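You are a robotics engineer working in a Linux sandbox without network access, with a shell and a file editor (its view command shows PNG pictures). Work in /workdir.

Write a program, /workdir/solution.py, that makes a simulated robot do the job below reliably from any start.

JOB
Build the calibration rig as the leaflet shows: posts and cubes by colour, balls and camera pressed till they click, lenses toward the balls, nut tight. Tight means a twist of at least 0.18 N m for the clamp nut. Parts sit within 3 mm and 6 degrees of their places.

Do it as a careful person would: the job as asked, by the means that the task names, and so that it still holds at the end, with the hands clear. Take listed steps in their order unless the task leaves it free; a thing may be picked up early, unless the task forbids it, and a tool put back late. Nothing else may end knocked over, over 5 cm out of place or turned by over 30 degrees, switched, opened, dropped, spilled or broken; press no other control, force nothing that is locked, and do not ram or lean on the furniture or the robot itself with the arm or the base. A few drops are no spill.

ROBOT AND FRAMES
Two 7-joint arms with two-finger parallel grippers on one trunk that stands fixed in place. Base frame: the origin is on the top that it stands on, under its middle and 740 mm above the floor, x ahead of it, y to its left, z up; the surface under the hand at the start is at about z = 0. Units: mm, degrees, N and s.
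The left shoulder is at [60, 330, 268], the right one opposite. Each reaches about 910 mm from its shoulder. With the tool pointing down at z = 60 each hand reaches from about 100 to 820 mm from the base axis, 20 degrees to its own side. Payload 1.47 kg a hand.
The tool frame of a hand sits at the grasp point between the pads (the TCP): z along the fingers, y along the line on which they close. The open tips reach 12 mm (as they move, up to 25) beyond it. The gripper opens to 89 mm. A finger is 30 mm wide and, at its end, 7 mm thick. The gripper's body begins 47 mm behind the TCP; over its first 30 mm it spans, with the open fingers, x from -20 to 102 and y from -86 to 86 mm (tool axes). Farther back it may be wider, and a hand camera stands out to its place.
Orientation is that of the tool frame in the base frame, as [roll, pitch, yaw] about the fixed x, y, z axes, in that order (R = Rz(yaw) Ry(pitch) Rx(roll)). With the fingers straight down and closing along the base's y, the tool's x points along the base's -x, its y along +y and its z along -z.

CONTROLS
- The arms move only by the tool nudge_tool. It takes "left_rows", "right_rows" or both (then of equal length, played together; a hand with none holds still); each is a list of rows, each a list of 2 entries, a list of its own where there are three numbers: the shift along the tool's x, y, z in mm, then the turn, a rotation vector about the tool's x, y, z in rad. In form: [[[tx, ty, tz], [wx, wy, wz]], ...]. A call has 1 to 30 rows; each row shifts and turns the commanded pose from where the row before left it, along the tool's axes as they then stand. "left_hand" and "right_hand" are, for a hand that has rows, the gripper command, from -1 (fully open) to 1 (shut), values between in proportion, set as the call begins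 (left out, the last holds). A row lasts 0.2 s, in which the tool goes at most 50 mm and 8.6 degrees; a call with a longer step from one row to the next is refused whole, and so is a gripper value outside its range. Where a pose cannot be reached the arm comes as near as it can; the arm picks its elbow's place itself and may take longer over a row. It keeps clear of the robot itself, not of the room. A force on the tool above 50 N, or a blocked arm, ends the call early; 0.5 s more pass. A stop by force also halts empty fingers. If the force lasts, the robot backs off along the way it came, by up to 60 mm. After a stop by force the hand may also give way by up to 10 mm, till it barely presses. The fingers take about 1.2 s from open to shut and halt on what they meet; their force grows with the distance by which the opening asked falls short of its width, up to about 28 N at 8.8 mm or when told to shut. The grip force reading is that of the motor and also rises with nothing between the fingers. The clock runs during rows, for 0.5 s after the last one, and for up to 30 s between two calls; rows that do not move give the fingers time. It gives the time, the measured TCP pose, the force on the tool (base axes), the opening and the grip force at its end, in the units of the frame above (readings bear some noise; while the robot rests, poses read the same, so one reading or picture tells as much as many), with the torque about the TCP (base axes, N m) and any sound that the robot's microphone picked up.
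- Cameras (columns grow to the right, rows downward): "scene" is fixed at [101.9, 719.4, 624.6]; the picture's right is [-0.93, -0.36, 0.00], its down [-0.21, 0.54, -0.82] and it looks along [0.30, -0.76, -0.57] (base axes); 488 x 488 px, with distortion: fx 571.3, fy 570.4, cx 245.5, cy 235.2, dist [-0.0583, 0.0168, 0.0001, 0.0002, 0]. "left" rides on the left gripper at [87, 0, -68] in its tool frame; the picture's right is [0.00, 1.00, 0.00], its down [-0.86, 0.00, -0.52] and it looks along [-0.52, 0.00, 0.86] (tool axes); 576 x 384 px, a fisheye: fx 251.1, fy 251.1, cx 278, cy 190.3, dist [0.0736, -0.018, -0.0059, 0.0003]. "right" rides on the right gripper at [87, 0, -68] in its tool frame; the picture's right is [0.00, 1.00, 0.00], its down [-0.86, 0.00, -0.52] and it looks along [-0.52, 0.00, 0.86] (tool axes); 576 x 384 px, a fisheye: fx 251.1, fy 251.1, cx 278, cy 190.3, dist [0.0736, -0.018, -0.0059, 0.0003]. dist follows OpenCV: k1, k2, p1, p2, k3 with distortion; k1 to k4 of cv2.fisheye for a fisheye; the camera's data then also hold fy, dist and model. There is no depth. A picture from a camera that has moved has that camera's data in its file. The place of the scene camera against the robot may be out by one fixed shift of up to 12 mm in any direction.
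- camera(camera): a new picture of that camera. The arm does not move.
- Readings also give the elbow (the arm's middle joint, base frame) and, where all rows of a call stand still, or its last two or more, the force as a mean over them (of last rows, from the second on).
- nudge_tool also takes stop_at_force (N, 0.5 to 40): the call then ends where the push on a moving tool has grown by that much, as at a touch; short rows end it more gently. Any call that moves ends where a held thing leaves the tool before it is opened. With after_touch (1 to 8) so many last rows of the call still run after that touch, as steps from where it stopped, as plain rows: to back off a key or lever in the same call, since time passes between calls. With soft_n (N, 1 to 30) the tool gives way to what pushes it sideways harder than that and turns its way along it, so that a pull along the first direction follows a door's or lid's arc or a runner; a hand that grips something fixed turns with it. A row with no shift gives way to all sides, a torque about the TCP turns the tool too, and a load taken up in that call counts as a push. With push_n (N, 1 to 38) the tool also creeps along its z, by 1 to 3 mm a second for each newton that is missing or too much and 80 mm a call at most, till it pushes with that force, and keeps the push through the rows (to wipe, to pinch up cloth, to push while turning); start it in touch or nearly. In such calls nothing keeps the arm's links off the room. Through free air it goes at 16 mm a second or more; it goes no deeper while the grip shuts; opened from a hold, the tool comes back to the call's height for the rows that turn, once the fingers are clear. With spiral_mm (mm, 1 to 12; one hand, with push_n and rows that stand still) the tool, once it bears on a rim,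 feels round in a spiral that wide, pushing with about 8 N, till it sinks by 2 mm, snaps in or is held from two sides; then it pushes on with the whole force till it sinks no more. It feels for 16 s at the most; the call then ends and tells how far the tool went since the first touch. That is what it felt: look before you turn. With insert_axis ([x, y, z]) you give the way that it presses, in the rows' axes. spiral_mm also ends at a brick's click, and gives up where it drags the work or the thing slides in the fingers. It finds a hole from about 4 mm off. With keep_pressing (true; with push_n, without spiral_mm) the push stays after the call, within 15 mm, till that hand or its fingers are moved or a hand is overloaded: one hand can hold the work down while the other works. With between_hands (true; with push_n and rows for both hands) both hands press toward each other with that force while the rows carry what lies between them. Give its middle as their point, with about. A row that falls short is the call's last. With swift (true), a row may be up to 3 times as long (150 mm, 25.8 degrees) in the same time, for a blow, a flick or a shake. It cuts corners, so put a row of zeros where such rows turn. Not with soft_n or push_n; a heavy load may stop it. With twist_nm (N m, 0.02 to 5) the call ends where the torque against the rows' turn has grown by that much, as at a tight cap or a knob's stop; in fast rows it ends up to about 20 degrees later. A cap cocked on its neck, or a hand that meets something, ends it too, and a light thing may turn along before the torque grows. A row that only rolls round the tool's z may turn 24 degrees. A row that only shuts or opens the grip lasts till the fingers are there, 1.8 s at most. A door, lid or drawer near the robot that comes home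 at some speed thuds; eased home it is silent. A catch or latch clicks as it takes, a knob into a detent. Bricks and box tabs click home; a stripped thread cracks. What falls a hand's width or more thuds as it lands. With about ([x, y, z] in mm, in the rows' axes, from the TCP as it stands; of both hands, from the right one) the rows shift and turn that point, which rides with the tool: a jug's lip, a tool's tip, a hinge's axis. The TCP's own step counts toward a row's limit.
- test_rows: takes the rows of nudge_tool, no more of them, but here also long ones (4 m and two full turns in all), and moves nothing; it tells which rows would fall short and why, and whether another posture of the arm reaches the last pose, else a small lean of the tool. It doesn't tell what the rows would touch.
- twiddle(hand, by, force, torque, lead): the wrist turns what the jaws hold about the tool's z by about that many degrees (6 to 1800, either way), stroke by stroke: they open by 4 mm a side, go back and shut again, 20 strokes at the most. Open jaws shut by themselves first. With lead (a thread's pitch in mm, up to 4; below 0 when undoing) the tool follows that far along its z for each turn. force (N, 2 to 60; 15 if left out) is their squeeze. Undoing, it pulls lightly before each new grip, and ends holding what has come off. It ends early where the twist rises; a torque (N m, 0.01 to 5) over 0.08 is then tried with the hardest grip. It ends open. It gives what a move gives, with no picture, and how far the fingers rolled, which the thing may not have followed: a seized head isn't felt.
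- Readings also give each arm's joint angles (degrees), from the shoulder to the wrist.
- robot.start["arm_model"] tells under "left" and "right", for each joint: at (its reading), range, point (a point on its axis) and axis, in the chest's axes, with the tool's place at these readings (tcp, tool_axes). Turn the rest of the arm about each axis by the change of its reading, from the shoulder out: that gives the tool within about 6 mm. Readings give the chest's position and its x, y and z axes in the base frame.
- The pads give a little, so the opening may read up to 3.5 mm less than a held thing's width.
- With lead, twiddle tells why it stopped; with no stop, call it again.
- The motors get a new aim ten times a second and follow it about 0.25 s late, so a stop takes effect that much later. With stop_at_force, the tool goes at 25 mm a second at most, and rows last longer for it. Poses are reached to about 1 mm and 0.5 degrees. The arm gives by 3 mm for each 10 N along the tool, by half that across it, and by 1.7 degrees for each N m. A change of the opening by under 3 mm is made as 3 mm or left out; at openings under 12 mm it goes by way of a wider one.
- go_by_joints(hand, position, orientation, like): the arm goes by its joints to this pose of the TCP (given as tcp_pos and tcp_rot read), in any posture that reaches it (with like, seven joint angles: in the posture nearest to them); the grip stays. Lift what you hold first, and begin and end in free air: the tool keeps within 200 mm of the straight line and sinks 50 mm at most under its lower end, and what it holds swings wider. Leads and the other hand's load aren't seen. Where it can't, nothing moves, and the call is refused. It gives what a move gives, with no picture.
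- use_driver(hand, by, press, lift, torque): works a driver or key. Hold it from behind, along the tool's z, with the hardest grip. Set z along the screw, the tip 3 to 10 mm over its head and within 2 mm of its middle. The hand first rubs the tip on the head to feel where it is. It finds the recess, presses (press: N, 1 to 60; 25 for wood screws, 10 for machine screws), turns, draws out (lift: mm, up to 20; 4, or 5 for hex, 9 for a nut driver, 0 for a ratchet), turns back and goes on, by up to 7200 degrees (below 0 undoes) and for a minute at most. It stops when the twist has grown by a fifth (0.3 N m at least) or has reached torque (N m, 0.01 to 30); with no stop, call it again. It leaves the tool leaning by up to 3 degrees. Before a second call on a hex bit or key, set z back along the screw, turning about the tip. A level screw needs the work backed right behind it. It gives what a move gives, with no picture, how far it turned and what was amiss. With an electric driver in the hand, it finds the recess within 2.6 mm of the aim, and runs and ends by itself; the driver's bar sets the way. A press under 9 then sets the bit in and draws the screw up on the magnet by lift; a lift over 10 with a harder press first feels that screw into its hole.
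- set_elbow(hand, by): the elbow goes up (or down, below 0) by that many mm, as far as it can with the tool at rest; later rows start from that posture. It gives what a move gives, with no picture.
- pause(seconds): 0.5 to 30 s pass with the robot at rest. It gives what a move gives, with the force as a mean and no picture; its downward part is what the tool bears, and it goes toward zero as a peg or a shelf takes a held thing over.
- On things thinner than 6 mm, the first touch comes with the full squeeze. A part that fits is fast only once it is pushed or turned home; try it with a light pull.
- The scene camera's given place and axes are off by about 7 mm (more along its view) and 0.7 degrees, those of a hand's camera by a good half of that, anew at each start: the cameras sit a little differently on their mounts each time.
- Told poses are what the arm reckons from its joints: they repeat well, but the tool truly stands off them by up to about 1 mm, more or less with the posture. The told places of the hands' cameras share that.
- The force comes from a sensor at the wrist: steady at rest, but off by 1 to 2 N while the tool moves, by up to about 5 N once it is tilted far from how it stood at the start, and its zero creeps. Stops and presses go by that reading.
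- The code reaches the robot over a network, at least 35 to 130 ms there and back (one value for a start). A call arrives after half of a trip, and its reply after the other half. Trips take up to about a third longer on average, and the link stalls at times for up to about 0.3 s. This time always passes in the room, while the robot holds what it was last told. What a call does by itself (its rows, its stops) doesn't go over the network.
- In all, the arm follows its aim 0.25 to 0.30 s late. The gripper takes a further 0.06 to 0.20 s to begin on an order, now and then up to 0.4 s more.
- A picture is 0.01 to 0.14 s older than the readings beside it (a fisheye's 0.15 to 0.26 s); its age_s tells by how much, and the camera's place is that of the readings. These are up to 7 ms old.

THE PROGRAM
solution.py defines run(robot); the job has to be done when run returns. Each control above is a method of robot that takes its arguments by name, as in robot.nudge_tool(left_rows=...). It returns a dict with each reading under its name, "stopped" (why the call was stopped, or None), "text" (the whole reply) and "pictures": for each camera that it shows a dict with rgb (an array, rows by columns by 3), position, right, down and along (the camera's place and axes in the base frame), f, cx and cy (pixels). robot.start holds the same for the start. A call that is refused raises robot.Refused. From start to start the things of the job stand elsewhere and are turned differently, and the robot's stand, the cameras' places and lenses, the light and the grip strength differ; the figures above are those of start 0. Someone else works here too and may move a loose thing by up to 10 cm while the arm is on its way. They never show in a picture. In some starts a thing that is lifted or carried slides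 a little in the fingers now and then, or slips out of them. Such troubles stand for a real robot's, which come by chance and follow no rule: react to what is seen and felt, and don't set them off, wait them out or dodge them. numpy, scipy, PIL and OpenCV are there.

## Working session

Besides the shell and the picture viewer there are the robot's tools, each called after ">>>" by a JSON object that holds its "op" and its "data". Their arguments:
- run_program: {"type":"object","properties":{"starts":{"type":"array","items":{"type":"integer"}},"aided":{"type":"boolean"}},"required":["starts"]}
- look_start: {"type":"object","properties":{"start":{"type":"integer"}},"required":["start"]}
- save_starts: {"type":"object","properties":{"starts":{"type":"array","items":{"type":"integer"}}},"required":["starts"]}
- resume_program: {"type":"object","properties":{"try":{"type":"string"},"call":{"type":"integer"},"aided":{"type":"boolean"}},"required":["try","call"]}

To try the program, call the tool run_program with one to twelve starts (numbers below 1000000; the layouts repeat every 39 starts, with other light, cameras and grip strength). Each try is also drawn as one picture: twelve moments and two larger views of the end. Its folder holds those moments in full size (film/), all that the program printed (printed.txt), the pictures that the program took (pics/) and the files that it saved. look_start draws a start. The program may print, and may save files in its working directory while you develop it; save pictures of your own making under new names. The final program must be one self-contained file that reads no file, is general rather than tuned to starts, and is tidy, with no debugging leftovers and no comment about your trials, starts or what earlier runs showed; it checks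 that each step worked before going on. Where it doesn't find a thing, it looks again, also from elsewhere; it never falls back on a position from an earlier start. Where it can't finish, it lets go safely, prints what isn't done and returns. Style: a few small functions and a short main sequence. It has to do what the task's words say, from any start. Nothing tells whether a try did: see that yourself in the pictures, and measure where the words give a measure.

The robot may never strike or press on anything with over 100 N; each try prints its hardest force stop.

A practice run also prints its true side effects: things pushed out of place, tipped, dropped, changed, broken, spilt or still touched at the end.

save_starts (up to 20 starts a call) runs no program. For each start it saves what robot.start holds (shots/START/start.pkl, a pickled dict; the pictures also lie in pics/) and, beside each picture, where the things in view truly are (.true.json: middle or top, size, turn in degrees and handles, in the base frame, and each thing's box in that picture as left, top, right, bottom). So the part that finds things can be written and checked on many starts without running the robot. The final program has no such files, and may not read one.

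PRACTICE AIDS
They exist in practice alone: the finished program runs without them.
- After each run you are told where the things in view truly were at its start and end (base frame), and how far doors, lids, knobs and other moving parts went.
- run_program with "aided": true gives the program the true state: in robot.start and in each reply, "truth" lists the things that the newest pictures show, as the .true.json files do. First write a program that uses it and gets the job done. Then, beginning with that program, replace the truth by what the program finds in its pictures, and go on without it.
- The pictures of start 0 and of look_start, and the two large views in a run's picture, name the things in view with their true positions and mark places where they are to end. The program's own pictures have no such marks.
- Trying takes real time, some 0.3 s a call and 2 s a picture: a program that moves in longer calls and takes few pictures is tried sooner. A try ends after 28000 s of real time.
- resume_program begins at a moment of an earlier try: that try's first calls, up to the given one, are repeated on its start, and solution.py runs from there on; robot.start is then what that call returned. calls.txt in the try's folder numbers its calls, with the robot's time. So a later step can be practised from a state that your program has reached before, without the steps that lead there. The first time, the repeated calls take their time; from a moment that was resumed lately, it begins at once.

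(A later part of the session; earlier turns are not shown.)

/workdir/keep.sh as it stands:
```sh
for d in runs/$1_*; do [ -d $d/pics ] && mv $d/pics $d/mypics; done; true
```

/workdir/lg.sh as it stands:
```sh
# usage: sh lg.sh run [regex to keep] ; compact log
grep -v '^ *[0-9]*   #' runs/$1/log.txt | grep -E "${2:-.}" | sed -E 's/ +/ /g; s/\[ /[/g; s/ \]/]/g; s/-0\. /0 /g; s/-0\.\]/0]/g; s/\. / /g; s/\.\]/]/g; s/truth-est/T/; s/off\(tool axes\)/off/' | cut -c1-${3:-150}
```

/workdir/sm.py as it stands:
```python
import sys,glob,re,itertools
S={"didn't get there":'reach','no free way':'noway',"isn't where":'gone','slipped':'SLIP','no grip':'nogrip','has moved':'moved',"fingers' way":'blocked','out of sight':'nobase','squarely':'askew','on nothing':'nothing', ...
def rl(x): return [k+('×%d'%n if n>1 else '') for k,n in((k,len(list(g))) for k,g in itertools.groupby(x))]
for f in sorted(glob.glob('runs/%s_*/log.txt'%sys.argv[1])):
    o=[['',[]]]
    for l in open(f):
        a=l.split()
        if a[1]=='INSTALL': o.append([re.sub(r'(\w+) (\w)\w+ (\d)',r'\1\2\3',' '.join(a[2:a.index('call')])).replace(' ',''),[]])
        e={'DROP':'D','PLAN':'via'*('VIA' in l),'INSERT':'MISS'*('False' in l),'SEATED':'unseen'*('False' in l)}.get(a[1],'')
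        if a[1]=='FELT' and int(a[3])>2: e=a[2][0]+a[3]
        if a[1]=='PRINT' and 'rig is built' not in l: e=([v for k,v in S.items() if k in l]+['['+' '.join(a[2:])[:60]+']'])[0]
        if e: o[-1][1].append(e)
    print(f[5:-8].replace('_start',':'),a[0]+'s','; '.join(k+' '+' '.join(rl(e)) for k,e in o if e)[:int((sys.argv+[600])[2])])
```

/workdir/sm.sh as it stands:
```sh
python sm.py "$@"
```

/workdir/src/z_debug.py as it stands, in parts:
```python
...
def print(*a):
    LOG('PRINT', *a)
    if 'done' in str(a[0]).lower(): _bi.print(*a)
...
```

>>> {"op": "run_program", "data": {"starts": [37,38,40,61,39,41,42,43,44,45,47], "aided": true}}

```text
start 37: the program ran to its end; ended at 2038 s after 972 calls; force stops 0; side effects: none; picture: runs/029_start37/film.png
truly, at the start (base frame, mm): rig base middle [400.0, -18.0, 17.0], turned -178.0 degrees; red post middle [392.0, -342.0, 29.0], turned -90.0 degrees; yellow post middle [392.0, -238.0, 39.0], turned -90.0 degrees; blue post middle [448.0, -290.0, 49.0], turned -90.0 degrees; red post middle [392.0, -290.0, 29.0], turned -90.0 degrees; blue post middle [448.0, -342.0, 49.0], turned -90.0 degrees; yellow post middle [448.0, -238.0, 39.0], turned -90.0 degrees; green tag cube middle [204.0, 144.0, 17.0], turned -100.0 degrees; orange tag cube middle [207.0, 318.0, 17.0], turned -18.0 degrees; camera mast middle [460.0, 170.0, 66.0], turned -90.0 degrees; camera bracket middle [408.0, 255.0, 9.0], turned -131.0 degrees; marker ball middle [201.0, -73.0, 11.0], turned 98.0 degrees; marker ball middle [268.0, -164.0, 11.0], turned -168.0 degrees; marker ball middle [175.0, -372.0, 11.0], turned -99.0 degrees; marker ball middle [360.0, -156.0, 11.0], turned -31.0 degrees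; marker ball middle [359.0, -234.0, 11.0], turned 0.0 degrees
truly, at the end (base frame, mm): rig base middle [400.0, -18.0, 17.0], turned -178.0 degrees; yellow post middle [353.0, 39.0, 48.0], turned -37.0 degrees; blue post middle [285.0, 19.0, 58.0], turned -33.0 degrees; red post middle [423.0, 41.0, 38.0], turned -49.0 degrees; blue post middle [357.0, -77.0, 58.0], turned 50.0 degrees; yellow post middle [426.0, -75.0, 48.0], turned -164.0 degrees; green tag cube middle [488.0, 40.0, 29.0], turned 92.0 degrees; orange tag cube middle [492.0, -71.0, 29.0], turned -87.0 degrees; camera mast middle [506.0, -15.0, 75.0], turned 2.0 degrees; camera bracket middle [484.0, -16.0, 123.0], turned -178.0 degrees; marker ball middle [353.0, 39.0, 93.0], turned -27.0 degrees; marker ball middle [357.0, -77.0, 113.0], turned -163.0 degrees; marker ball middle [426.0, -75.0, 93.0], turned 106.0 degrees; marker ball middle [288.0, -62.0, 73.0], turned 92.0 degrees; marker ball middle [423.0, 41.0, 73.0], turned -43.0 degrees; marker ball middle [285.0, 19.0, 113.0], turned -27.0 degrees
Done: the rig is built.

start 38: the program ran to its end; ended at 2205 s after 1090 calls; force stops 0; side effects: none; picture: runs/029_start38/film.png
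truly, at the start (base frame, mm): rig base middle [404.0, -43.0, 17.0], turned -177.0 degrees; red post middle [392.0, -342.0, 29.0], turned -90.0 degrees; yellow post middle [392.0, -238.0, 39.0], turned -90.0 degrees; blue post middle [448.0, -290.0, 49.0], turned -90.0 degrees; red post middle [392.0, -290.0, 29.0], turned -90.0 degrees; blue post middle [448.0, -342.0, 49.0], turned -90.0 degrees; yellow post middle [448.0, -238.0, 39.0], turned -90.0 degrees; green tag cube middle [254.0, 94.0, 17.0], turned -151.0 degrees; orange tag cube middle [298.0, 221.0, 17.0], turned -45.0 degrees; camera mast middle [460.0, 170.0, 66.0], turned -90.0 degrees; camera bracket middle [596.0, 305.0, 9.0], turned 37.0 degrees; marker ball middle [158.0, -230.0, 11.0], turned 28.0 degrees; marker ball middle [240.0, -227.0, 11.0], turned -16.0 degrees; marker ball middle [212.0, -385.0, 11.0], turned 104.0 degrees; marker ball middle [185.0, -79.0, 11.0], turned -126.0 degrees; marker ball middle [328.0, -290.0, 19.0], turned -90.0 degrees
truly, at the end (base frame, mm): rig base middle [404.0, -43.0, 17.0], turned -177.0 degrees; red post middle [426.0, 17.0, 38.0], turned -77.0 degrees; yellow post middle [356.0, 13.0, 48.0], turned -37.0 degrees; blue post middle [362.0, -102.0, 58.0], turned 83.0 degrees; red post middle [293.0, -88.0, 38.0], turned -138.0 degrees; blue post middle [289.0, -8.0, 58.0], turned 70.0 degrees; yellow post middle [432.0, -99.0, 48.0], turned 177.0 degrees; green tag cube middle [492.0, 18.0, 29.0], turned -87.0 degrees; orange tag cube middle [497.0, -95.0, 29.0], turned -87.0 degrees; camera mast middle [510.0, -37.0, 75.0], turned -87.0 degrees; camera bracket middle [488.0, -38.0, 123.0], turned -178.0 degrees; marker ball middle [426.0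, 17.0, 73.0], turned 60.0 degrees; marker ball middle [293.0, -88.0, 73.0], turned 79.0 degrees; marker ball middle [432.0, -99.0, 93.0], turned -162.0 degrees; marker ball middle [362.0, -102.0, 113.0], turned -147.0 degrees; marker ball middle [289.0, -8.0, 113.0], turned -43.0 degrees
Done: the rig is built.

start 40: the program ran to its end; ended at 1777 s after 893 calls; force stops 0; side effects: none; picture: runs/029_start40/film.png
truly, at the start (base frame, mm): rig base middle [408.0, 76.0, 17.0], turned -84.0 degrees; red post middle [392.0, -242.0, 29.0], turned -90.0 degrees; yellow post middle [392.0, -138.0, 39.0], turned -90.0 degrees; blue post middle [448.0, -190.0, 49.0], turned -90.0 degrees; red post middle [392.0, -190.0, 29.0], turned -90.0 degrees; blue post middle [448.0, -242.0, 49.0], turned -90.0 degrees; yellow post middle [448.0, -138.0, 39.0], turned -90.0 degrees; green tag cube middle [303.0, 277.0, 17.0], turned 25.0 degrees; orange tag cube middle [188.0, 262.0, 17.0], turned 9.0 degrees; camera mast middle [460.0, 270.0, 66.0], turned -90.0 degrees; camera bracket middle [210.0, 152.0, 9.0], turned 70.0 degrees; marker ball middle [272.0, -138.0, 19.0], turned -90.0 degrees; marker ball middle [172.0, -162.0, 11.0], turned 59.0 degrees; marker ball middle [170.0, -230.0, 11.0], turned -95.0 degrees; marker ball middle [443.0, -98.0, 11.0], turned -86.0 degrees; marker ball middle [363.0, -175.0, 11.0], turned -46.0 degrees
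truly, at the end (base frame, mm): rig base middle [408.0, 76.0, 17.0], turned -84.0 degrees; red post middle [348.0, 95.0, 38.0], turned -68.0 degrees; yellow post middle [463.0, 107.0, 48.0], turned -10.0 degrees; blue post middle [470.0, 37.0, 58.0], turned -112.0 degrees; red post middle [459.0, -32.0, 38.0], turned -6.0 degrees; blue post middle [379.0, -40.0, 58.0], turned -3.0 degrees; yellow post middle [354.0, 26.0, 48.0], turned -39.0 degrees; green tag cube middle [344.0, 161.0, 29.0], turned -84.0 degrees; orange tag cube middle [455.0, 171.0, 29.0], turned 5.0 degrees; camera mast middle [398.0, 182.0, 75.0], turned -84.0 degrees; camera bracket middle [400.0, 160.0, 123.0], turned -85.0 degrees; marker ball middle [379.0, -40.0, 113.0], turned -130.0 degrees; marker ball middle [459.0, -32.0, 73.0], turned -160.0 degrees; marker ball middle [354.0, 26.0, 93.0], turned 45.0 degrees; marker ball middle [470.0, 37.0, 113.0], turned 81.0 degrees; marker ball middle [463.0, 107.0, 93.0], turned 113.0 degrees
Done: the rig is built.

start 61: the program ran to its end; ended at 1953 s after 961 calls; force stops 0; side effects: none; picture: runs/029_start61/film.png
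truly, at the start (base frame, mm): rig base middle [271.0, -123.0, 17.0], turned -4.0 degrees; red post middle [342.0, -392.0, 29.0], turned -90.0 degrees; yellow post middle [342.0, -288.0, 39.0], turned -90.0 degrees; blue post middle [398.0, -340.0, 49.0], turned -90.0 degrees; red post middle [342.0, -340.0, 29.0], turned -90.0 degrees; blue post middle [398.0, -392.0, 49.0], turned -90.0 degrees; yellow post middle [398.0, -288.0, 39.0], turned -90.0 degrees; green tag cube middle [330.0, 5.0, 17.0], turned -96.0 degrees; orange tag cube middle [129.0, 184.0, 17.0], turned -28.0 degrees; camera mast middle [410.0, 120.0, 66.0], turned -90.0 degrees; camera bracket middle [387.0, 200.0, 9.0], turned 133.0 degrees; marker ball middle [37.0, -198.0, 11.0], turned 92.0 degrees; marker ball middle [222.0, -340.0, 19.0], turned -90.0 degrees; marker ball middle [14.0, -254.0, 11.0], turned 77.0 degrees; marker ball middle [278.0, -288.0, 19.0], turned -90.0 degrees; marker ball middle [278.0, -340.0, 19.0], turned -90.0 degrees
truly, at the end (base frame, mm): rig base middle [271.0, -123.0, 17.0], turned -4.0 degrees; red post middle [387.0, -91.0, 38.0], turned -107.0 degrees; yellow post middle [251.0, -63.0, 48.0], turned -130.0 degrees; blue post middle [381.0, -170.0, 58.0], turned -15.0 degrees; red post middle [242.0, -179.0, 38.0], turned -121.0 degrees; blue post middle [321.0, -68.0, 58.0], turned 1.0 degrees; yellow post middle [312.0, -184.0, 48.0], turned -12.0 degrees; green tag cube middle [178.0, -172.0, 29.0], turned 176.0 degrees; orange tag cube middle [185.0, -60.0, 29.0], turned -4.0 degrees; camera mast middle [164.0, -115.0, 75.0], turned -4.0 degrees; camera bracket middle [387.0, 200.0, 9.0], turned 133.0 degrees; marker ball middle [321.0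, -68.0, 113.0], turned 122.0 degrees; marker ball middle [251.0, -63.0, 93.0], turned -56.0 degrees; marker ball middle [14.0, -254.0, 11.0], turned 77.0 degrees; marker ball middle [312.0, -184.0, 93.0], turned -82.0 degrees; marker ball middle [242.0, -179.0, 73.0], turned -54.0 degrees
Not done (a part didn't go in): ball, bracket, nut, camera

start 39: the program ran to its end; ended at 1577 s after 797 calls; force stops 0; side effects: none; picture: runs/029_start39/film.png
truly, at the start (base frame, mm): rig base middle [300.0, -13.0, 17.0], turned -16.0 degrees; red post middle [392.0, -342.0, 29.0], turned -90.0 degrees; yellow post middle [392.0, -238.0, 39.0], turned -90.0 degrees; blue post middle [448.0, -290.0, 49.0], turned -90.0 degrees; red post middle [392.0, -290.0, 29.0], turned -90.0 degrees; blue post middle [448.0, -342.0, 49.0], turned -90.0 degrees; yellow post middle [448.0, -238.0, 39.0], turned -90.0 degrees; green tag cube middle [274.0, 199.0, 17.0], turned -115.0 degrees; orange tag cube middle [396.0, 254.0, 17.0], turned -39.0 degrees; camera mast middle [460.0, 170.0, 66.0], turned -90.0 degrees; camera bracket middle [127.0, 208.0, 9.0], turned -114.0 degrees; marker ball middle [186.0, -163.0, 11.0], turned 66.0 degrees; marker ball middle [177.0, -215.0, 11.0], turned 77.0 degrees; marker ball middle [216.0, -321.0, 11.0], turned 2.0 degrees; marker ball middle [362.0, -236.0, 11.0], turned -21.0 degrees; marker ball middle [328.0, -290.0, 19.0], turned -90.0 degrees
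truly, at the end (base frame, mm): rig base middle [300.0, -13.0, 17.0], turned -16.0 degrees; red post middle [260.0, -61.0, 38.0], turned -142.0 degrees; yellow post middle [293.0, 50.0, 48.0], turned -30.0 degrees; blue post middle [397.0, -83.0, 58.0], turned -60.0 degrees; red post middle [420.0, -7.0, 38.0], turned -136.0 degrees; blue post middle [360.0, 30.0, 58.0], turned -30.0 degrees; yellow post middle [327.0, -81.0, 48.0], turned -71.0 degrees; green tag cube middle [198.0, -42.0, 29.0], turned 163.0 degrees; orange tag cube middle [229.0, 67.0, 29.0], turned 74.0 degrees; camera mast middle [198.0, 17.0, 75.0], turned -16.0 degrees; camera bracket middle [220.0, 11.0, 123.0], turned -17.0 degrees; marker ball middle [260.0, -61.0, 73.0], turned -151.0 degrees; marker ball middle [293.0, 50.0, 93.0], turned -150.0 degrees; marker ball middle [327.0, -81.0, 93.0], turned 75.0 degrees; marker ball middle [360.0, 30.0, 113.0], turned 16.0 degrees; marker ball middle [397.0, -83.0, 113.0], turned -68.0 degrees
Done: the rig is built.

start 41: the program ran to its end; ended at 1890 s after 952 calls; force stops 0; side effects: none; picture: runs/029_start41/film.png
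truly, at the start (base frame, mm): rig base middle [398.0, 86.0, 17.0], turned 99.0 degrees; red post middle [392.0, -242.0, 29.0], turned -90.0 degrees; yellow post middle [392.0, -138.0, 39.0], turned -90.0 degrees; blue post middle [448.0, -190.0, 49.0], turned -90.0 degrees; red post middle [392.0, -190.0, 29.0], turned -90.0 degrees; blue post middle [448.0, -242.0, 49.0], turned -90.0 degrees; yellow post middle [448.0, -138.0, 39.0], turned -90.0 degrees; green tag cube middle [266.0, 100.0, 17.0], turned -1.0 degrees; orange tag cube middle [234.0, 397.0, 17.0], turned -48.0 degrees; camera mast middle [460.0, 270.0, 66.0], turned -90.0 degrees; camera bracket middle [331.0, 350.0, 9.0], turned 133.0 degrees; marker ball middle [180.0, -71.0, 11.0], turned -55.0 degrees; marker ball middle [115.0, -124.0, 11.0], turned -177.0 degrees; marker ball middle [272.0, -342.0, 11.0], turned 119.0 degrees; marker ball middle [246.0, -43.0, 11.0], turned -97.0 degrees; marker ball middle [328.0, -190.0, 19.0], turned -90.0 degrees
truly, at the end (base frame, mm): rig base middle [398.0, 86.0, 17.0], turned 98.0 degrees; red post middle [459.0, 70.0, 38.0], turned 50.0 degrees; yellow post middle [449.0, 139.0, 48.0], turned -26.0 degrees; blue post middle [421.0, 203.0, 58.0], turned 21.0 degrees; red post middle [342.0, 192.0, 38.0], turned -112.0 degrees; blue post middle [334.0, 122.0, 58.0], turned -61.0 degrees; yellow post middle [345.0, 52.0, 48.0], turned 38.0 degrees; green tag cube middle [467.0, 5.0, 29.0], turned 98.0 degrees; orange tag cube middle [355.0, -11.0, 29.0], turned 98.0 degrees; camera mast middle [414.0, -20.0, 75.0], turned -172.0 degrees; camera bracket middle [410.0, 3.0, 123.0], turned 98.0 degrees; marker ball middle [459.0, 70.0, 73.0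], turned 6.0 degrees; marker ball middle [449.0, 139.0, 93.0], turned -155.0 degrees; marker ball middle [421.0, 203.0, 113.0], turned -158.0 degrees; marker ball middle [342.0, 192.0, 73.0], turned -8.0 degrees; marker ball middle [345.0, 52.0, 93.0], turned -150.0 degrees
Done: the rig is built.

start 42: the program ran to its end; ended at 1663 s after 824 calls; force stops 0; side effects: none; picture: runs/029_start42/film.png
truly, at the start (base frame, mm): rig base middle [455.0, -55.0, 17.0], turned -89.0 degrees; red post middle [392.0, -342.0, 29.0], turned -90.0 degrees; yellow post middle [392.0, -238.0, 39.0], turned -90.0 degrees; blue post middle [448.0, -290.0, 49.0], turned -90.0 degrees; red post middle [392.0, -290.0, 29.0], turned -90.0 degrees; blue post middle [448.0, -342.0, 49.0], turned -90.0 degrees; yellow post middle [448.0, -238.0, 39.0], turned -90.0 degrees; green tag cube middle [246.0, 176.0, 17.0], turned -88.0 degrees; orange tag cube middle [327.0, 286.0, 17.0], turned 168.0 degrees; camera mast middle [460.0, 170.0, 66.0], turned -90.0 degrees; camera bracket middle [172.0, 30.0, 9.0], turned 125.0 degrees; marker ball middle [150.0, -260.0, 11.0], turned -127.0 degrees; marker ball middle [272.0, -290.0, 19.0], turned -90.0 degrees; marker ball middle [180.0, -321.0, 11.0], turned -14.0 degrees; marker ball middle [328.0, -238.0, 19.0], turned -90.0 degrees; marker ball middle [353.0, -324.0, 13.0], turned 85.0 degrees
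truly, at the end (base frame, mm): rig base middle [455.0, -55.0, 17.0], turned -89.0 degrees; red post middle [396.0, -31.0, 38.0], turned 43.0 degrees; yellow post middle [513.0, -29.0, 48.0], turned -97.0 degrees; blue post middle [417.0, -169.0, 58.0], turned 15.0 degrees; red post middle [497.0, -168.0, 38.0], turned -23.0 degrees; blue post middle [514.0, -99.0, 58.0], turned 20.0 degrees; yellow post middle [397.0, -101.0, 48.0], turned -19.0 degrees; green tag cube middle [397.0, 34.0, 29.0], turned -179.0 degrees; orange tag cube middle [509.0, 35.0, 29.0], turned 91.0 degrees; camera mast middle [453.0, 51.0, 75.0], turned -89.0 degrees; camera bracket middle [453.0, 29.0, 123.0], turned -89.0 degrees; marker ball middle [497.0, -168.0, 73.0], turned 146.0 degrees; marker ball middle [397.0, -101.0, 93.0], turned -125.0 degrees; marker ball middle [514.0, -99.0, 113.0], turned -143.0 degrees; marker ball middle [396.0, -31.0, 73.0], turned -107.0 degrees; marker ball middle [417.0, -169.0, 113.0], turned -165.0 degrees
Done: the rig is built.

start 43: the program ran to its end; ended at 1981 s after 963 calls; force stops 0; side effects: none; picture: runs/029_start43/film.png
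truly, at the start (base frame, mm): rig base middle [291.0, 72.0, 17.0], turned -180.0 degrees; red post middle [292.0, -242.0, 29.0], turned -90.0 degrees; yellow post middle [292.0, -138.0, 39.0], turned -90.0 degrees; blue post middle [348.0, -190.0, 49.0], turned -90.0 degrees; red post middle [292.0, -190.0, 29.0], turned -90.0 degrees; blue post middle [348.0, -242.0, 49.0], turned -90.0 degrees; yellow post middle [348.0, -138.0, 39.0], turned -90.0 degrees; green tag cube middle [133.0, 233.0, 17.0], turned -111.0 degrees; orange tag cube middle [195.0, 302.0, 17.0], turned -107.0 degrees; camera mast middle [360.0, 270.0, 66.0], turned -90.0 degrees; camera bracket middle [297.0, 380.0, 9.0], turned 160.0 degrees; marker ball middle [74.0, -57.0, 11.0], turned -90.0 degrees; marker ball middle [103.0, -225.0, 11.0], turned -67.0 degrees; marker ball middle [47.0, -143.0, 11.0], turned -95.0 degrees; marker ball middle [228.0, -138.0, 19.0], turned -90.0 degrees; marker ball middle [254.0, -185.0, 12.0], turned 89.0 degrees
truly, at the end (base frame, mm): rig base middle [290.0, 73.0, 17.0], turned -179.0 degrees; red post middle [314.0, 132.0, 38.0], turned -112.0 degrees; yellow post middle [317.0, 16.0, 48.0], turned 169.0 degrees; blue post middle [177.0, 111.0, 58.0], turned -41.0 degrees; red post middle [178.0, 31.0, 38.0], turned 29.0 degrees; blue post middle [247.0, 15.0, 58.0], turned -52.0 degrees; yellow post middle [245.0, 131.0, 48.0], turned -88.0 degrees; green tag cube middle [379.0, 132.0, 29.0], turned 1.0 degrees; orange tag cube middle [381.0, 20.0, 29.0], turned -179.0 degrees; camera mast middle [397.0, 76.0, 75.0], turned -179.0 degrees; camera bracket middle [375.0, 75.0, 123.0], turned -179.0 degrees; marker ball middle [178.0, 31.0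, 73.0], turned -164.0 degrees; marker ball middle [245.0, 131.0, 93.0], turned -148.0 degrees; marker ball middle [314.0, 132.0, 73.0], turned 16.0 degrees; marker ball middle [247.0, 15.0, 113.0], turned -81.0 degrees; marker ball middle [317.0, 16.0, 93.0], turned -165.0 degrees
Done: the rig is built.

start 44: the program ran to its end; ended at 2148 s after 1072 calls; force stops 0; side effects: none; picture: runs/029_start44/film.png
truly, at the start (base frame, mm): rig base middle [262.0, 9.0, 17.0], turned 173.0 degrees; red post middle [392.0, -242.0, 29.0], turned -90.0 degrees; yellow post middle [392.0, -138.0, 39.0], turned -90.0 degrees; blue post middle [448.0, -190.0, 49.0], turned -90.0 degrees; red post middle [392.0, -190.0, 29.0], turned -90.0 degrees; blue post middle [448.0, -242.0, 49.0], turned -90.0 degrees; yellow post middle [448.0, -138.0, 39.0], turned -90.0 degrees; green tag cube middle [285.0, 222.0, 17.0], turned -43.0 degrees; orange tag cube middle [239.0, 315.0, 17.0], turned 95.0 degrees; camera mast middle [460.0, 270.0, 66.0], turned -90.0 degrees; camera bracket middle [519.0, 470.0, 9.0], turned -10.0 degrees; marker ball middle [185.0, -134.0, 11.0], turned 93.0 degrees; marker ball middle [168.0, -210.0, 11.0], turned 93.0 degrees; marker ball middle [252.0, -342.0, 11.0], turned -123.0 degrees; marker ball middle [328.0, -138.0, 19.0], turned -90.0 degrees; marker ball middle [328.0, -190.0, 19.0], turned -90.0 degrees
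truly, at the end (base frame, mm): rig base middle [262.0, 9.0, 17.0], turned 173.0 degrees; red post middle [294.0, 64.0, 38.0], turned -53.0 degrees; yellow post middle [280.0, -51.0, 48.0], turned -81.0 degrees; blue post middle [155.0, 63.0, 58.0], turned -41.0 degrees; red post middle [145.0, -17.0, 38.0], turned 26.0 degrees; blue post middle [211.0, -43.0, 58.0], turned 66.0 degrees; yellow post middle [225.0, 72.0, 48.0], turned 5.0 degrees; green tag cube middle [358.0, 55.0, 29.0], turned 84.0 degrees; orange tag cube middle [345.0, -57.0, 29.0], turned -7.0 degrees; camera mast middle [368.0, -3.0, 75.0], turned -97.0 degrees; camera bracket middle [346.0, -1.0, 123.0], turned 173.0 degrees; marker ball middle [280.0, -51.0, 93.0], turned 83.0 degrees; marker ball middle [225.0, 72.0, 93.0], turned -80.0 degrees; marker ball middle [145.0, -17.0, 73.0], turned -22.0 degrees; marker ball middle [294.0, 64.0, 73.0], turned -58.0 degrees; marker ball middle [211.0, -43.0, 113.0], turned -59.0 degrees
Done: the rig is built.

start 45: the program ran to its end; ended at 2837 s after 1373 calls; force stops 0; side effects: none; picture: runs/029_start45/film.png
truly, at the start (base frame, mm): rig base middle [268.0, 28.0, 17.0], turned 32.0 degrees; red post middle [392.0, -292.0, 29.0], turned -90.0 degrees; yellow post middle [392.0, -188.0, 39.0], turned -90.0 degrees; blue post middle [448.0, -240.0, 49.0], turned -90.0 degrees; red post middle [392.0, -240.0, 29.0], turned -90.0 degrees; blue post middle [448.0, -292.0, 49.0], turned -90.0 degrees; yellow post middle [448.0, -188.0, 39.0], turned -90.0 degrees; green tag cube middle [187.0, 261.0, 17.0], turned -125.0 degrees; orange tag cube middle [249.0, 226.0, 17.0], turned 87.0 degrees; camera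 mast middle [460.0, 220.0, 66.0], turned -90.0 degrees; camera bracket middle [402.0, 311.0, 9.0], turned -26.0 degrees; marker ball middle [185.0, -179.0, 11.0], turned -1.0 degrees; marker ball middle [166.0, -242.0, 11.0], turned 72.0 degrees; marker ball middle [323.0, -356.0, 11.0], turned 3.0 degrees; marker ball middle [282.0, -146.0, 11.0], turned 94.0 degrees; marker ball middle [328.0, -240.0, 19.0], turned -90.0 degrees
truly, at the end (base frame, mm): rig base middle [268.0, 28.0, 17.0], turned 32.0 degrees; red post middle [343.0, 122.0, 38.0], turned -54.0 degrees; yellow post middle [216.0, 64.0, 48.0], turned -146.0 degrees; blue post middle [385.0, 54.0, 58.0], turned -44.0 degrees; red post middle [278.0, -34.0, 38.0], turned -51.0 degrees; green tag cube middle [222.0, -67.0, 29.0], turned -148.0 degrees; orange tag cube middle [163.0, 28.0, 29.0], turned 122.0 degrees; camera mast middle [177.0, -28.0, 75.0], turned -148.0 degrees; camera bracket middle [197.0, -17.0, 123.0], turned 31.0 degrees; marker ball middle [216.0, 64.0, 93.0], turned -43.0 degrees; marker ball middle [343.0, 122.0, 73.0], turned -146.0 degrees; marker ball middle [385.0, 54.0, 113.0], turned -153.0 degrees; marker ball middle [278.0, -34.0, 73.0], turned -130.0 degrees; clamp nut middle [179.0, -27.0, 137.0], turned -127.0 degrees; stereo camera middle [215.0, -5.0, 142.0], turned 32.0 degrees
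Done: the rig is built.

start 47: the program ran to its end; ended at 1277 s after 686 calls; force stops 0; side effects: none; picture: runs/029_start47/film.png
truly, at the start (base frame, mm): rig base middle [358.0, 227.0, 17.0], turned -97.0 degrees; red post middle [342.0, -92.0, 29.0], turned -90.0 degrees; yellow post middle [342.0, 12.0, 39.0], turned -90.0 degrees; blue post middle [398.0, -40.0, 49.0], turned -90.0 degrees; red post middle [342.0, -40.0, 29.0], turned -90.0 degrees; blue post middle [398.0, -92.0, 49.0], turned -90.0 degrees; yellow post middle [398.0, 12.0, 39.0], turned -90.0 degrees; green tag cube middle [189.0, 356.0, 17.0], turned -42.0 degrees; orange tag cube middle [120.0, 582.0, 17.0], turned -28.0 degrees; camera mast middle [410.0, 420.0, 66.0], turned -90.0 degrees; camera bracket middle [340.0, 556.0, 9.0], turned -124.0 degrees; marker ball middle [132.0, 190.0, 11.0], turned -102.0 degrees; marker ball middle [4.0, 97.0, 11.0], turned -67.0 degrees; marker ball middle [118.0, -153.0, 11.0], turned 107.0 degrees; marker ball middle [223.0, 154.0, 11.0], turned -139.0 degrees; marker ball middle [278.0, -40.0, 19.0], turned -90.0 degrees
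truly, at the end (base frame, mm): rig base middle [366.0, 231.0, 17.0], turned -101.0 degrees; red post middle [314.0, 267.0, 38.0], turned -53.0 degrees; blue post middle [305.0, 128.0, 58.0], turned -95.0 degrees; red post middle [384.0, 113.0, 38.0], turned -93.0 degrees; blue post middle [415.0, 176.0, 58.0], turned -80.0 degrees; yellow post middle [301.0, 198.0, 48.0], turned -83.0 degrees; green tag cube middle [328.0, 330.0, 29.0], turned 169.0 degrees; orange tag cube middle [438.0, 308.0, 29.0], turned 169.0 degrees; camera mast middle [387.0, 337.0, 75.0], turned -101.0 degrees; camera bracket middle [340.0, 556.0, 9.0], turned -124.0 degrees; marker ball middle [301.0, 198.0, 93.0], turned -7.0 degrees; marker ball middle [4.0, 97.0, 11.0], turned -67.0 degrees; marker ball middle [428.0, 244.0, 93.0], turned -174.0 degrees; marker ball middle [314.0, 267.0, 73.0], turned 153.0 degrees; marker ball middle [415.0, 176.0, 113.0], turned -138.0 degrees; marker ball middle [384.0, 113.0, 73.0], turned -159.0 degrees
Not done (a part didn't go in): ball, bracket, nut, camera
```

```bash
cd /workdir; sh keep.sh 029; sh sm.sh 029
```

```text
029:37 2416s ball1 via; ball2 via; ball3 p3; camera0 gone via p3
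029:38 2554s bluep0 SLIP; bluep1 SLIP; ball0 via; ball1 via SLIP via p4; ball3 p21
029:39 1964s mast0 moved; ball2 p5; ball4 via
029:40 2197s orangec0 moved gone; ball2 via p3; ball3 via; ball4 via
029:41 2266s ball1 moved via p11; ball3 p13; nut0 p5; camera0 p3
029:42 2092s ball0 via; ball4 via
029:43 2355s mast0 MISS; ball0 via; ball2 p4; ball3 via; ball5 via
029:44 2539s orangec0 gone; ball0 via; ball5 SLIP; camera0 SLIP p25 MISS p3
029:45 3092s yellowp0 SLIP noway via; ball1 via p21; ball2 via; ball4 via; ball5 nogrip gone; camera0 p3
029:47 1737s ball1 via; ball3 via; ball5 noway×5; ball5 noway×5; ball5 noway×5 [Not done (a part didn't go in): ball, bracket, nut, camera]
029:61 2456s mast0 MISS; ball4 via p5; ball5 nogrip×5; ball5 nogrip×5; ball5 nogrip×5 [Not done (a part didn't go in): ball, bracket, nut, camera]
```

```bash
cd /workdir && sh lg.sh 029_start47 'CAL|INSTALL|BASE moved|PRINT|INSERT' | cut -c1-120 | awk '/BASE moved/{print; next} /PRINT/{print;next} /INSTALL/{print $1,$2,$3,$4,$5} /CAL/{print}' | head -60
```

```text
 65 CAL [357.9 227.7 0] [-97.1 0 0] mount [-2.3 1 0.8] [-0.2 0 -0.4] ['0.72', '0.68', '0.75']
 124 CAL [358.1 227.1 0.1] [-97.4 0 0] mount [-0.2 -0.3 -0.6] [0 0.2 0] ['0.77', '0.65', '0.74']
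396 INSTALL mast 0 call
 450 BASE moved [0.5 0.4] [358.6 227.5 0.1] [-97.2 0 0] 0.69
463 INSTALL orange cube 0
 502 BASE moved [-0.3 -0.4] [358.4 227 0.1] [-97 0 0] 0.51
512 INSTALL green cube 0
 544 BASE moved [-0.3 0] [358.1 227 0.1] [-97.2 0 0] 0.34
554 INSTALL blue post 0
 601 BASE moved [-0.1 0.7] [358 227.8 0.1] [-97.1 0 0] 0.55
640 INSTALL blue post 1
 674 BASE moved [0.2 -0.1] [358.2 227.7 0.1] [-97.2 0 0] 0.53
684 INSTALL yellow post 0
 726 BASE moved [-0.5 0] [357.6 227.7 0.1] [-97.1 0 0] 0.34
736 INSTALL yellow post 1
 768 BASE moved [0.6 -0.3] [358.3 227.3 0.1] [-97.2 0 0] 0.63
781 INSTALL red post 0
 816 BASE moved [0.2 0.1] [358.5 227.5 0.1] [-97.2 0 0] 0.43
830 INSTALL red post 1
 870 BASE moved [-0.3 -0.1] [358.2 227.3 0.1] [-97.1 0 0] 0.58
885 INSTALL ball 0 call
 932 BASE moved [0.1 -0.4] [358.3 227 0.1] [-97.2 0 0] 0.47
949 INSTALL ball 1 call
1098 BASE moved [-0.9 -0.1] [357.4 226.8 0.1] [-97.2 0 0] 0.52
1115 INSTALL ball 2 call
1185 BASE moved [9.6 4.2] [367 231.1 0] [-101.2 0 0] 0.32
1213 INSTALL ball 3 call
1383 BASE moved [-0.6 0.4] [366.4 231.5 0] [-101 0 0] 0.51
1399 INSTALL ball 4 call
1453 BASE moved [0.1 0] [366.4 231.5 0] [-101.1 0 0] 0.49
1469 INSTALL ball 5 call
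1539 PRINT ball: the arm has no free way
1558 PRINT ball: the arm has no free way
1582 PRINT ball: the arm has no free way
1598 PRINT ball: the arm has no free way
1629 PRINT ball: the arm has no free way
1629 INSTALL ball 5 call
1642 PRINT ball: the arm has no free way
1650 PRINT ball: the arm has no free way
1659 PRINT ball: the arm has no free way
1665 PRINT ball: the arm has no free way
1671 PRINT ball: the arm has no free way
1671 INSTALL ball 5 call
1679 PRINT ball: the arm has no free way
1687 PRINT ball: the arm has no free way
1694 PRINT ball: the arm has no free way
1711 PRINT ball: the arm has no free way
1719 PRINT ball: the arm has no free way
1719 PRINT Not done (a part didn't go in): ball, bracket, nut, camera
```

View /workdir/runs/029_start47/film.png

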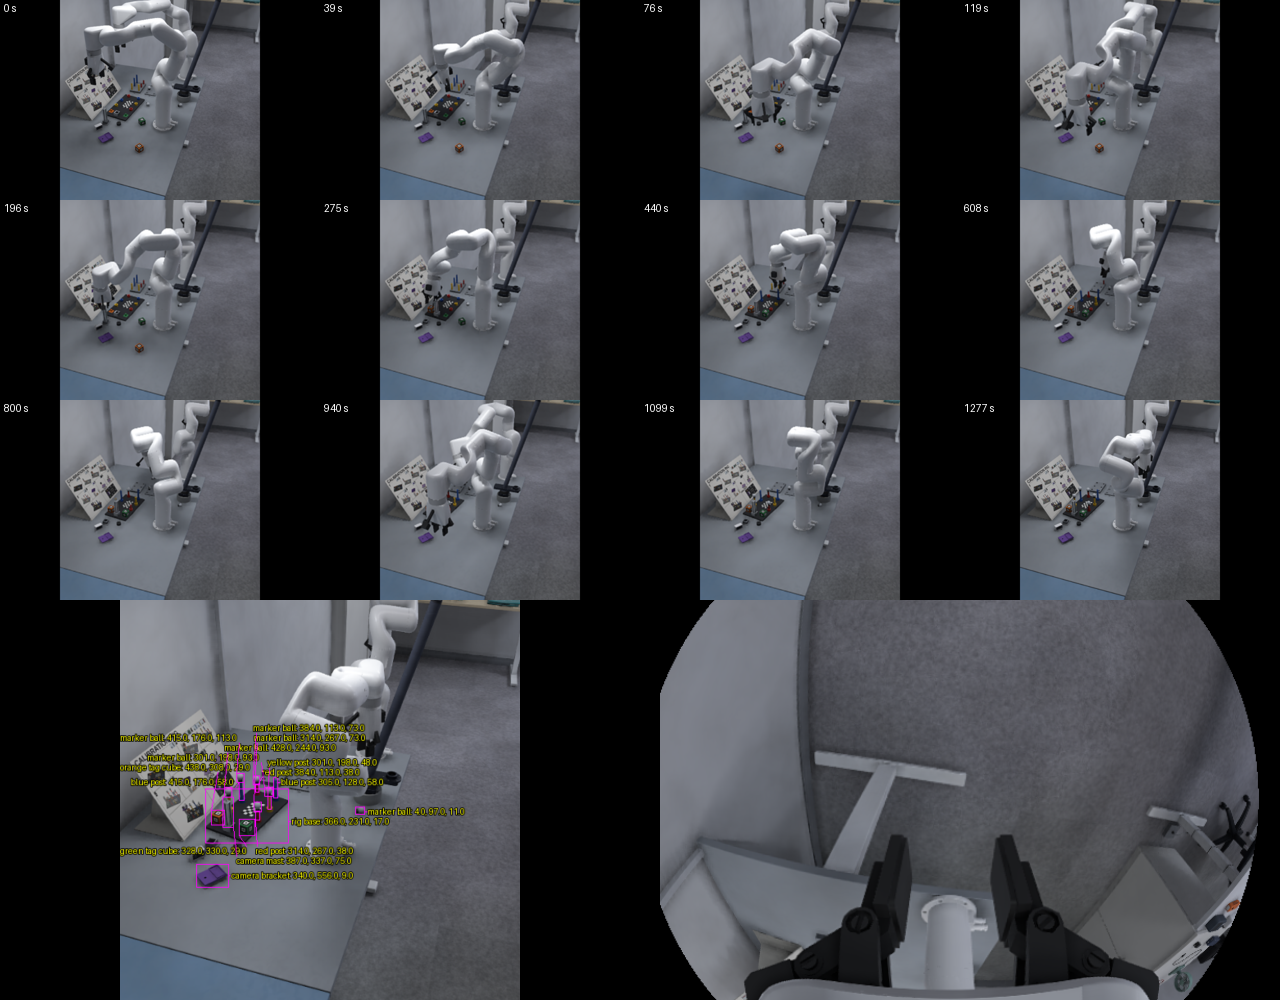

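```bash
cd /workdir && cat raw.sh; sh raw.sh 029_start47 '1098 BASE' '1185 BASE' | cut -c1-200 | head -50
```

```text
# sh raw.sh RUN 'FROM' 'TO' : raw log lines, compact
awk "/$2/&&!d{n=1;d=1;print;next} /$3/{n=0} n" runs/$1/log.txt | grep -v "PIC" | sed -E 's/ +/ /g; s/\.[0-9]([],])/\1/g; s/, /,/g; s/ F \[[^]]*\]//; s/<(put_in|move_part|install|build_step|deliver|reach_one)//g; s/move<//; s/(left|right) hand out of reach,approached as far as the arm can: row [0-9]+ //'
1098 BASE moved [-0.9 -0] [357.4 226.8 0] [-97.2 -0. -0. ] 0.52
1098 AIM [-0. -0.1 -0. ] [-0. -0. 0.]
1099 #479 settle<insert l t863 [296,242,98] [-179,40,-111] w 24.8 J [-96,19,144,160,-49,69,-28] 
1100 #480 settle<insert l t864 [295,242,98] [-179,40,-112] w 24.8 J [-96,19,145,160,-49,69,-28] 
1101 #481 settle<insert l t865 [297,242,98] [-179,40,-111] w 24.8 J [-96,18,144,159,-48,69,-28] 
1102 #482 probe<insert l t866 [295,243,95] [180,39,-112] w 24.8 J [-97,18,145,160,-49,68,-29] 
1105 #483 probe<insert l t869 [296,241,86] [-179,40,-111] w 24.8 J [-97,15,145,160,-49,66,-27] 
1105 FELT probes 1 [0. 0.] h 0.4
1108 #484 press<insert l t870 [296,242,86] [-179,40,-112] w 24.8 J [-97,15,145,160,-49,66,-27] 
1109 #485 press<insert l t871 [297,241,85] [-179,40,-111] w 24.8 J [-96,15,144,160,-49,66,-28] 
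1111 #486 press<insert l t872 [296,242,84] [-179,40,-112] w 24.8 J [-96,15,144,160,-49,66,-28] heard: snap
1111 INSERT ball True off(tool axes) [ 1.4 -0.2 0] dz -1.6 click
1114 #487 set_opening<let_go l t874 [296,242,85] [180,40,-112] w 40.0 J [-96,15,144,160,-49,66,-28] 
1115 #488 let_go l t876 [295,244,125] [-179,39,-112] w 40.0 J [-96,26,146,159,-48,76,-30] 
1115 INSTALL ball 2 call 488 MB 332 cpu 124
1118 #489 travel<change_to l t879 [333,394,180] [-164,22,-42] w 40.0 J [-125,42,137,152,-48,85,-6] 
1122 #490 raise_elbow<travel<change_to l t883 [333,393,179] [-164,22,-42] w 40.0 J [6,-30,0,154,-28,67,-26] 
1126 #491 travel<change_to l t886 [246,572,243] [-169,3,29] w 40.0 J [-22,-35,-19,144,-22,73,-1] 
1128 #492 travel<change_to l t889 [134,753,289] [-179,0,80] w 40.0 J [-34,-13,-41,117,-9,73,8] 
1130 #493 travel<look_at r t892 [297,-535,238] [179,4,-40] w 48.5 J [-27,-28,-12,140,-6,72,5] 
1132 #494 travel<look_at r t894 [334,-337,188] [179,8,0] w 48.5 J [-6,-30,4,150,1,68,-4] 
1133 #495 travel<look_at r t896 [254,-182,137] [-180,12,40] w 48.5 J [18,-30,20,157,10,64,-11] 
1135 #496 travel<look_at r t898 [121,-148,94] [179,15,74] w 48.5 J [43,-36,33,167,19,62,-19] 
1138 #499 travel<look_at r t903 [124,-151,93] [179,16,15] w 48.5 J [31,-42,32,170,34,65,19] 
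1142 #502 travel<look_at r t906 [143,-84,92] [-177,9,62] w 48.5 J [35,-26,36,160,22,52,-11] 
1143 #503 raise_elbow<travel<look_at<inspect r t908 [143,-84,92] [-177,9,62] w 48.5 J [58,-22,11,161,9,49,0] 
1145 #504 travel<look_at r t910 [119,-150,93] [179,15,134] w 48.5 J [75,-41,12,174,-6,56,-48] 
1148 #507 travel<look_at r t915 [167,-119,124] [-178,7,52] w 48.5 J [51,-34,10,164,9,58,2] 
1150 #508 travel<look_at r t918 [184,-169,165] [-179,15,-14] w 48.5 J [32,-47,6,164,17,73,44] 
1154 SEEN ball [ 103.8 -157.4 8] [-164.3 -75.4 0. ] 0.45 truth-est [ 0.1 -0.9 -2] yaw 107.0 tilt 77
1155 PLAN ball right seated cost 4.2 w 24.1 tilts 35 40 hold [ 8. -0. 17]
1157 #511 set_opening<pick r t923 [184,-169,165] [-179,15,-14] w 39.6 J [32,-47,6,164,17,73,44] 
1159 #512 travel<pick r t926 [125,-151,78] [-179,35,15] w 39.6 J [43,-14,6,160,22,66,18] 
1162 #515 pick r t928 [125,-151,68] [179,35,15] w 39.6 J [43,-11,6,160,22,64,18] 
1163 #516 pick r t930 [127,-151,32] [179,35,15] w 39.6 J [44,-4,7,161,24,55,15] 
1164 #517 settle<pick r t931 [126,-151,32] [-179,35,15] w 39.6 J [43,-3,6,161,24,55,14] 
1164 #518 settle<pick r t932 [126,-150,33] [179,35,15] w 39.6 J [44,-3,7,161,24,55,15] 
1165 #519 settle<pick r t933 [126,-152,31] [179,35,15] w 39.6 J [44,-4,7,161,24,55,15] 
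1166 #520 set_opening<pick r t934 [126,-151,32] [179,35,15] w 24.8 J [44,-4,7,161,24,55,15] 
1167 #521 pick r t936 [125,-152,56] [179,35,15] w 24.8 J [43,-9,7,161,23,61,17] 
1172 #522 travel r t940 [277,80,154] [-151,-10,61] w 24.8 J [45,3,6,130,40,51,-40] 
1175 #523 travel r t943 [419,227,126] [180,-40,97] w 24.8 J [43,31,11,103,54,28,-91] 
1177 GRIP ball foot [ 1.1 0.4 -0] rot [0. 0. 0.] 0.28->0.52 truth-est [ 0.1 0.4 -0] yaw -170.0 tilt 2
1183 #526 travel<look_at r t949 [298,192,172] [179,15,-149] w 24.8 J [65,15,4,111,-16,42,-132] 
```

```bash
cd /workdir && sh raw.sh 029_start47 '1469 INSTALL' '1582 PRINT' | cut -c1-180 | grep -v 'move<travel' | head -30;  sh lg.sh 029_start61 'SEEN ball|PRINT|FIND' | tail -32 | head -12
```

```text
1469 INSTALL ball 5 call 672 MB 332 cpu 161
1482 #673 travel<look_at l t1222 [293,147,160] [171,1,-26] w 40.5 J [32,-30,1,157,12,54,-1] 
1484 #674 travel<look_at l t1224 [154,79,139] [171,11,-10] w 40.5 J [43,-35,17,163,29,57,30] 
1485 #675 travel<look_at l t1226 [31,94,121] [179,16,-0] w 40.5 J [56,-45,30,168,41,63,55] 
1498 #678 travel<look_at l t1232 [-8,111,89] [179,0,-60] w 40.5 J [76,-45,40,173,36,51,22] 
1516 #681 travel<look_at l t1240 [-2,109,108] [180,0,3] w 40.5 J [65,-55,47,170,43,62,76] 
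1517 #682 raise_elbow<travel<look_at<inspect l t1242 [-1,109,108] [179,0,3] w 40.5 J [95,-43,13,173,12,50,100] 
1519 #683 travel<look_at l t1244 [0,92,125] [180,-0,45] w 40.5 J [84,-42,23,168,19,53,135] 
1539 PRINT ball: the arm has no free way
1558 PRINT ball: the arm has no free way
1498 PRINT ball: no grip reaches it
1578 SEEN ball [-1.8 -250.2 7.3] [165.4 -76.3 0] 0.45 T [1.6 1.1 -1.1] yaw 77.0 tilt 77
1597 PRINT ball: no grip reaches it
1647 SEEN ball [-2 -250.1 7.8] [165.8 -77.2 0] 0.42 T [1.7 1 -1.2] yaw 77.0 tilt 77
1658 PRINT ball: no grip reaches it
1712 SEEN ball [-1.9 -250 7.5] [165.3 -76.2 0] 0.49 T [1.7 1 -1.2] yaw 77.0 tilt 77
1731 PRINT ball: no grip reaches it
1775 FIND ball 4169 ['[15 -255 13] 0.45', '[170 -116 130] 0.14', '[151 -108 23] 0.09', '[220 -281 11] 0.09', '[177 -171 53] 0.06']
1822 SEEN ball [-1.7 -250 7.7] [164.7 -77.3 0] 0.43 T [1.5 1.1 -1.1] yaw 77.0 tilt 77
1868 SEEN ball [-1.8 -250.3 7.3] [166.1 -76 0] 0.43 T [1.6 1 -1.1] yaw 77.0 tilt 77
1881 PRINT ball: no grip reaches it
1927 SEEN ball [-1.8 -250.2 7.4] [165.5 -76.4 0] 0.40 T [1.6 1.1 -1.1] yaw 77.0 tilt 77
```

```bash
cd /workdir && cat g1.py | head -40; grep -l test_rows *.py; grep -h -m3 "would meet" runs/025_start24/log.txt | cut -c1-420; grep -h raise_elbow -B1 runs/02[89]*/log.txt | grep -v raise_elbow | grep -oE "\[[-0-9., ]+\] \[[-0-9., ]+\] F.* J \[[^]]*\]" | python -c "
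import sys,re
import numpy as np
R=[]
for l in sys.stdin:
    a=[eval(x) for x in re.findall(r'\[[^]]*\]',l)];R.append(a[0]+a[-1])
R=np.array(R);print(len(R),np.histogram(abs(R[:,5]),[0,35,45,60,90,120,200])[0]);print(R[abs(R[:,5])>70].astype(int))"
```

```text
from dev import *
import warnings; warnings.simplefilter('ignore')
K={k.name:k for k in ORDER}
def events(run,what,kind=None):
    M=load(run);d=glob.glob('/workdir/runs/'+run)[0]
    return [(e,M[e['pic']]) for e in pickle.load(open(d+'/ev.pkl','rb')) if e['what']==what and (kind is None or kind in e['kind'])]
if __name__=='__main__':
    ims=[]
    for run,sel in (('015_start3',(0,1,2,3,7,8)),('015_start0',(0,4,5,9,18,20))):
        E=events(run,'grip','ball')
        for i in sel:
            e,m=E[i];v=mkview(m);sh=K['ball'].shape
            im=draw(v,[(sh,e['before'])],2.5,(sh.centre(e['before']),62));cv2.putText(im,'%d'%e['pic'],(3,14),0,.5,(0,255,255));ims.append(im)
    cv2.imwrite('tmp/a.png',np.vstack([np.hstack(ims[i:i+4]) for i in range(0,12,4)]))
def mkbench(st):
    b=Bench();b.base,b.leaflet,b.fixtures=st['base'],st['leaflet'],[Solid(c) for c in st['fix']]
    b.loose={K[k]:list(v) for k,v in st['loose'].items()};b.built=[(K[k],i) for k,i in st['built']];return b
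_mkb=mkbench
def mkbench(st):
    b=_mkb(st);b.wall=st.get('wall',pose(st['leaflet'][0,3]+205) if abs(yaw_of(b.leaflet))<20 else b.leaflet@BEHIND_EASEL);b.parked=dict(left=np.array([134,753,290.]),right=np.array([134,-753,290.]));return b
e2.py
e6.py
1369   #620 move<travel<pick r t1162 [167.0, -276.3, 99.3] [-179.7, 33.0, -7.8] F [0.2, -0.6, 0.4] w 40.0 J [19, -33, -11, 169, 5, 74, 17]  right hand out of reach, approached as far as the arm can: row 4 (row 4: the arm would meet the robot's body; short by 13.0 mm and 3.0 degrees)
1412   #638 move<travel<pick r t1203 [166.2, -275.3, 97.9] [-179.8, 33.0, -8.8] F [0.6, -0.3, 0.3] w 40.0 J [18, -33, -10, 170, 5, 74, 17]  right hand out of reach, approached as far as the arm can: row 4 (row 4: the arm would meet the robot's body; short by 12.0 mm and 2.0 degrees)
1460   #656 move<travel<pick r t1246 [166.7, -276.0, 98.6] [-179.8, 33.3, -8.1] F [0.4, -0.7, 0.2] w 40.0 J [17, -32, -10, 169, 6, 74, 16]  right hand out of reach, approached as far as the arm can: row 4 (row 4: the arm would meet the robot's body; short by 13.0 mm and 3.0 degrees)
384 [258  88  31   6   0   1]
[[ 208  -11   95  -23   26   86  136  -18   54  -83]
 [ 333  394  180 -125   42  137  152  -48   85   -6]]
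```

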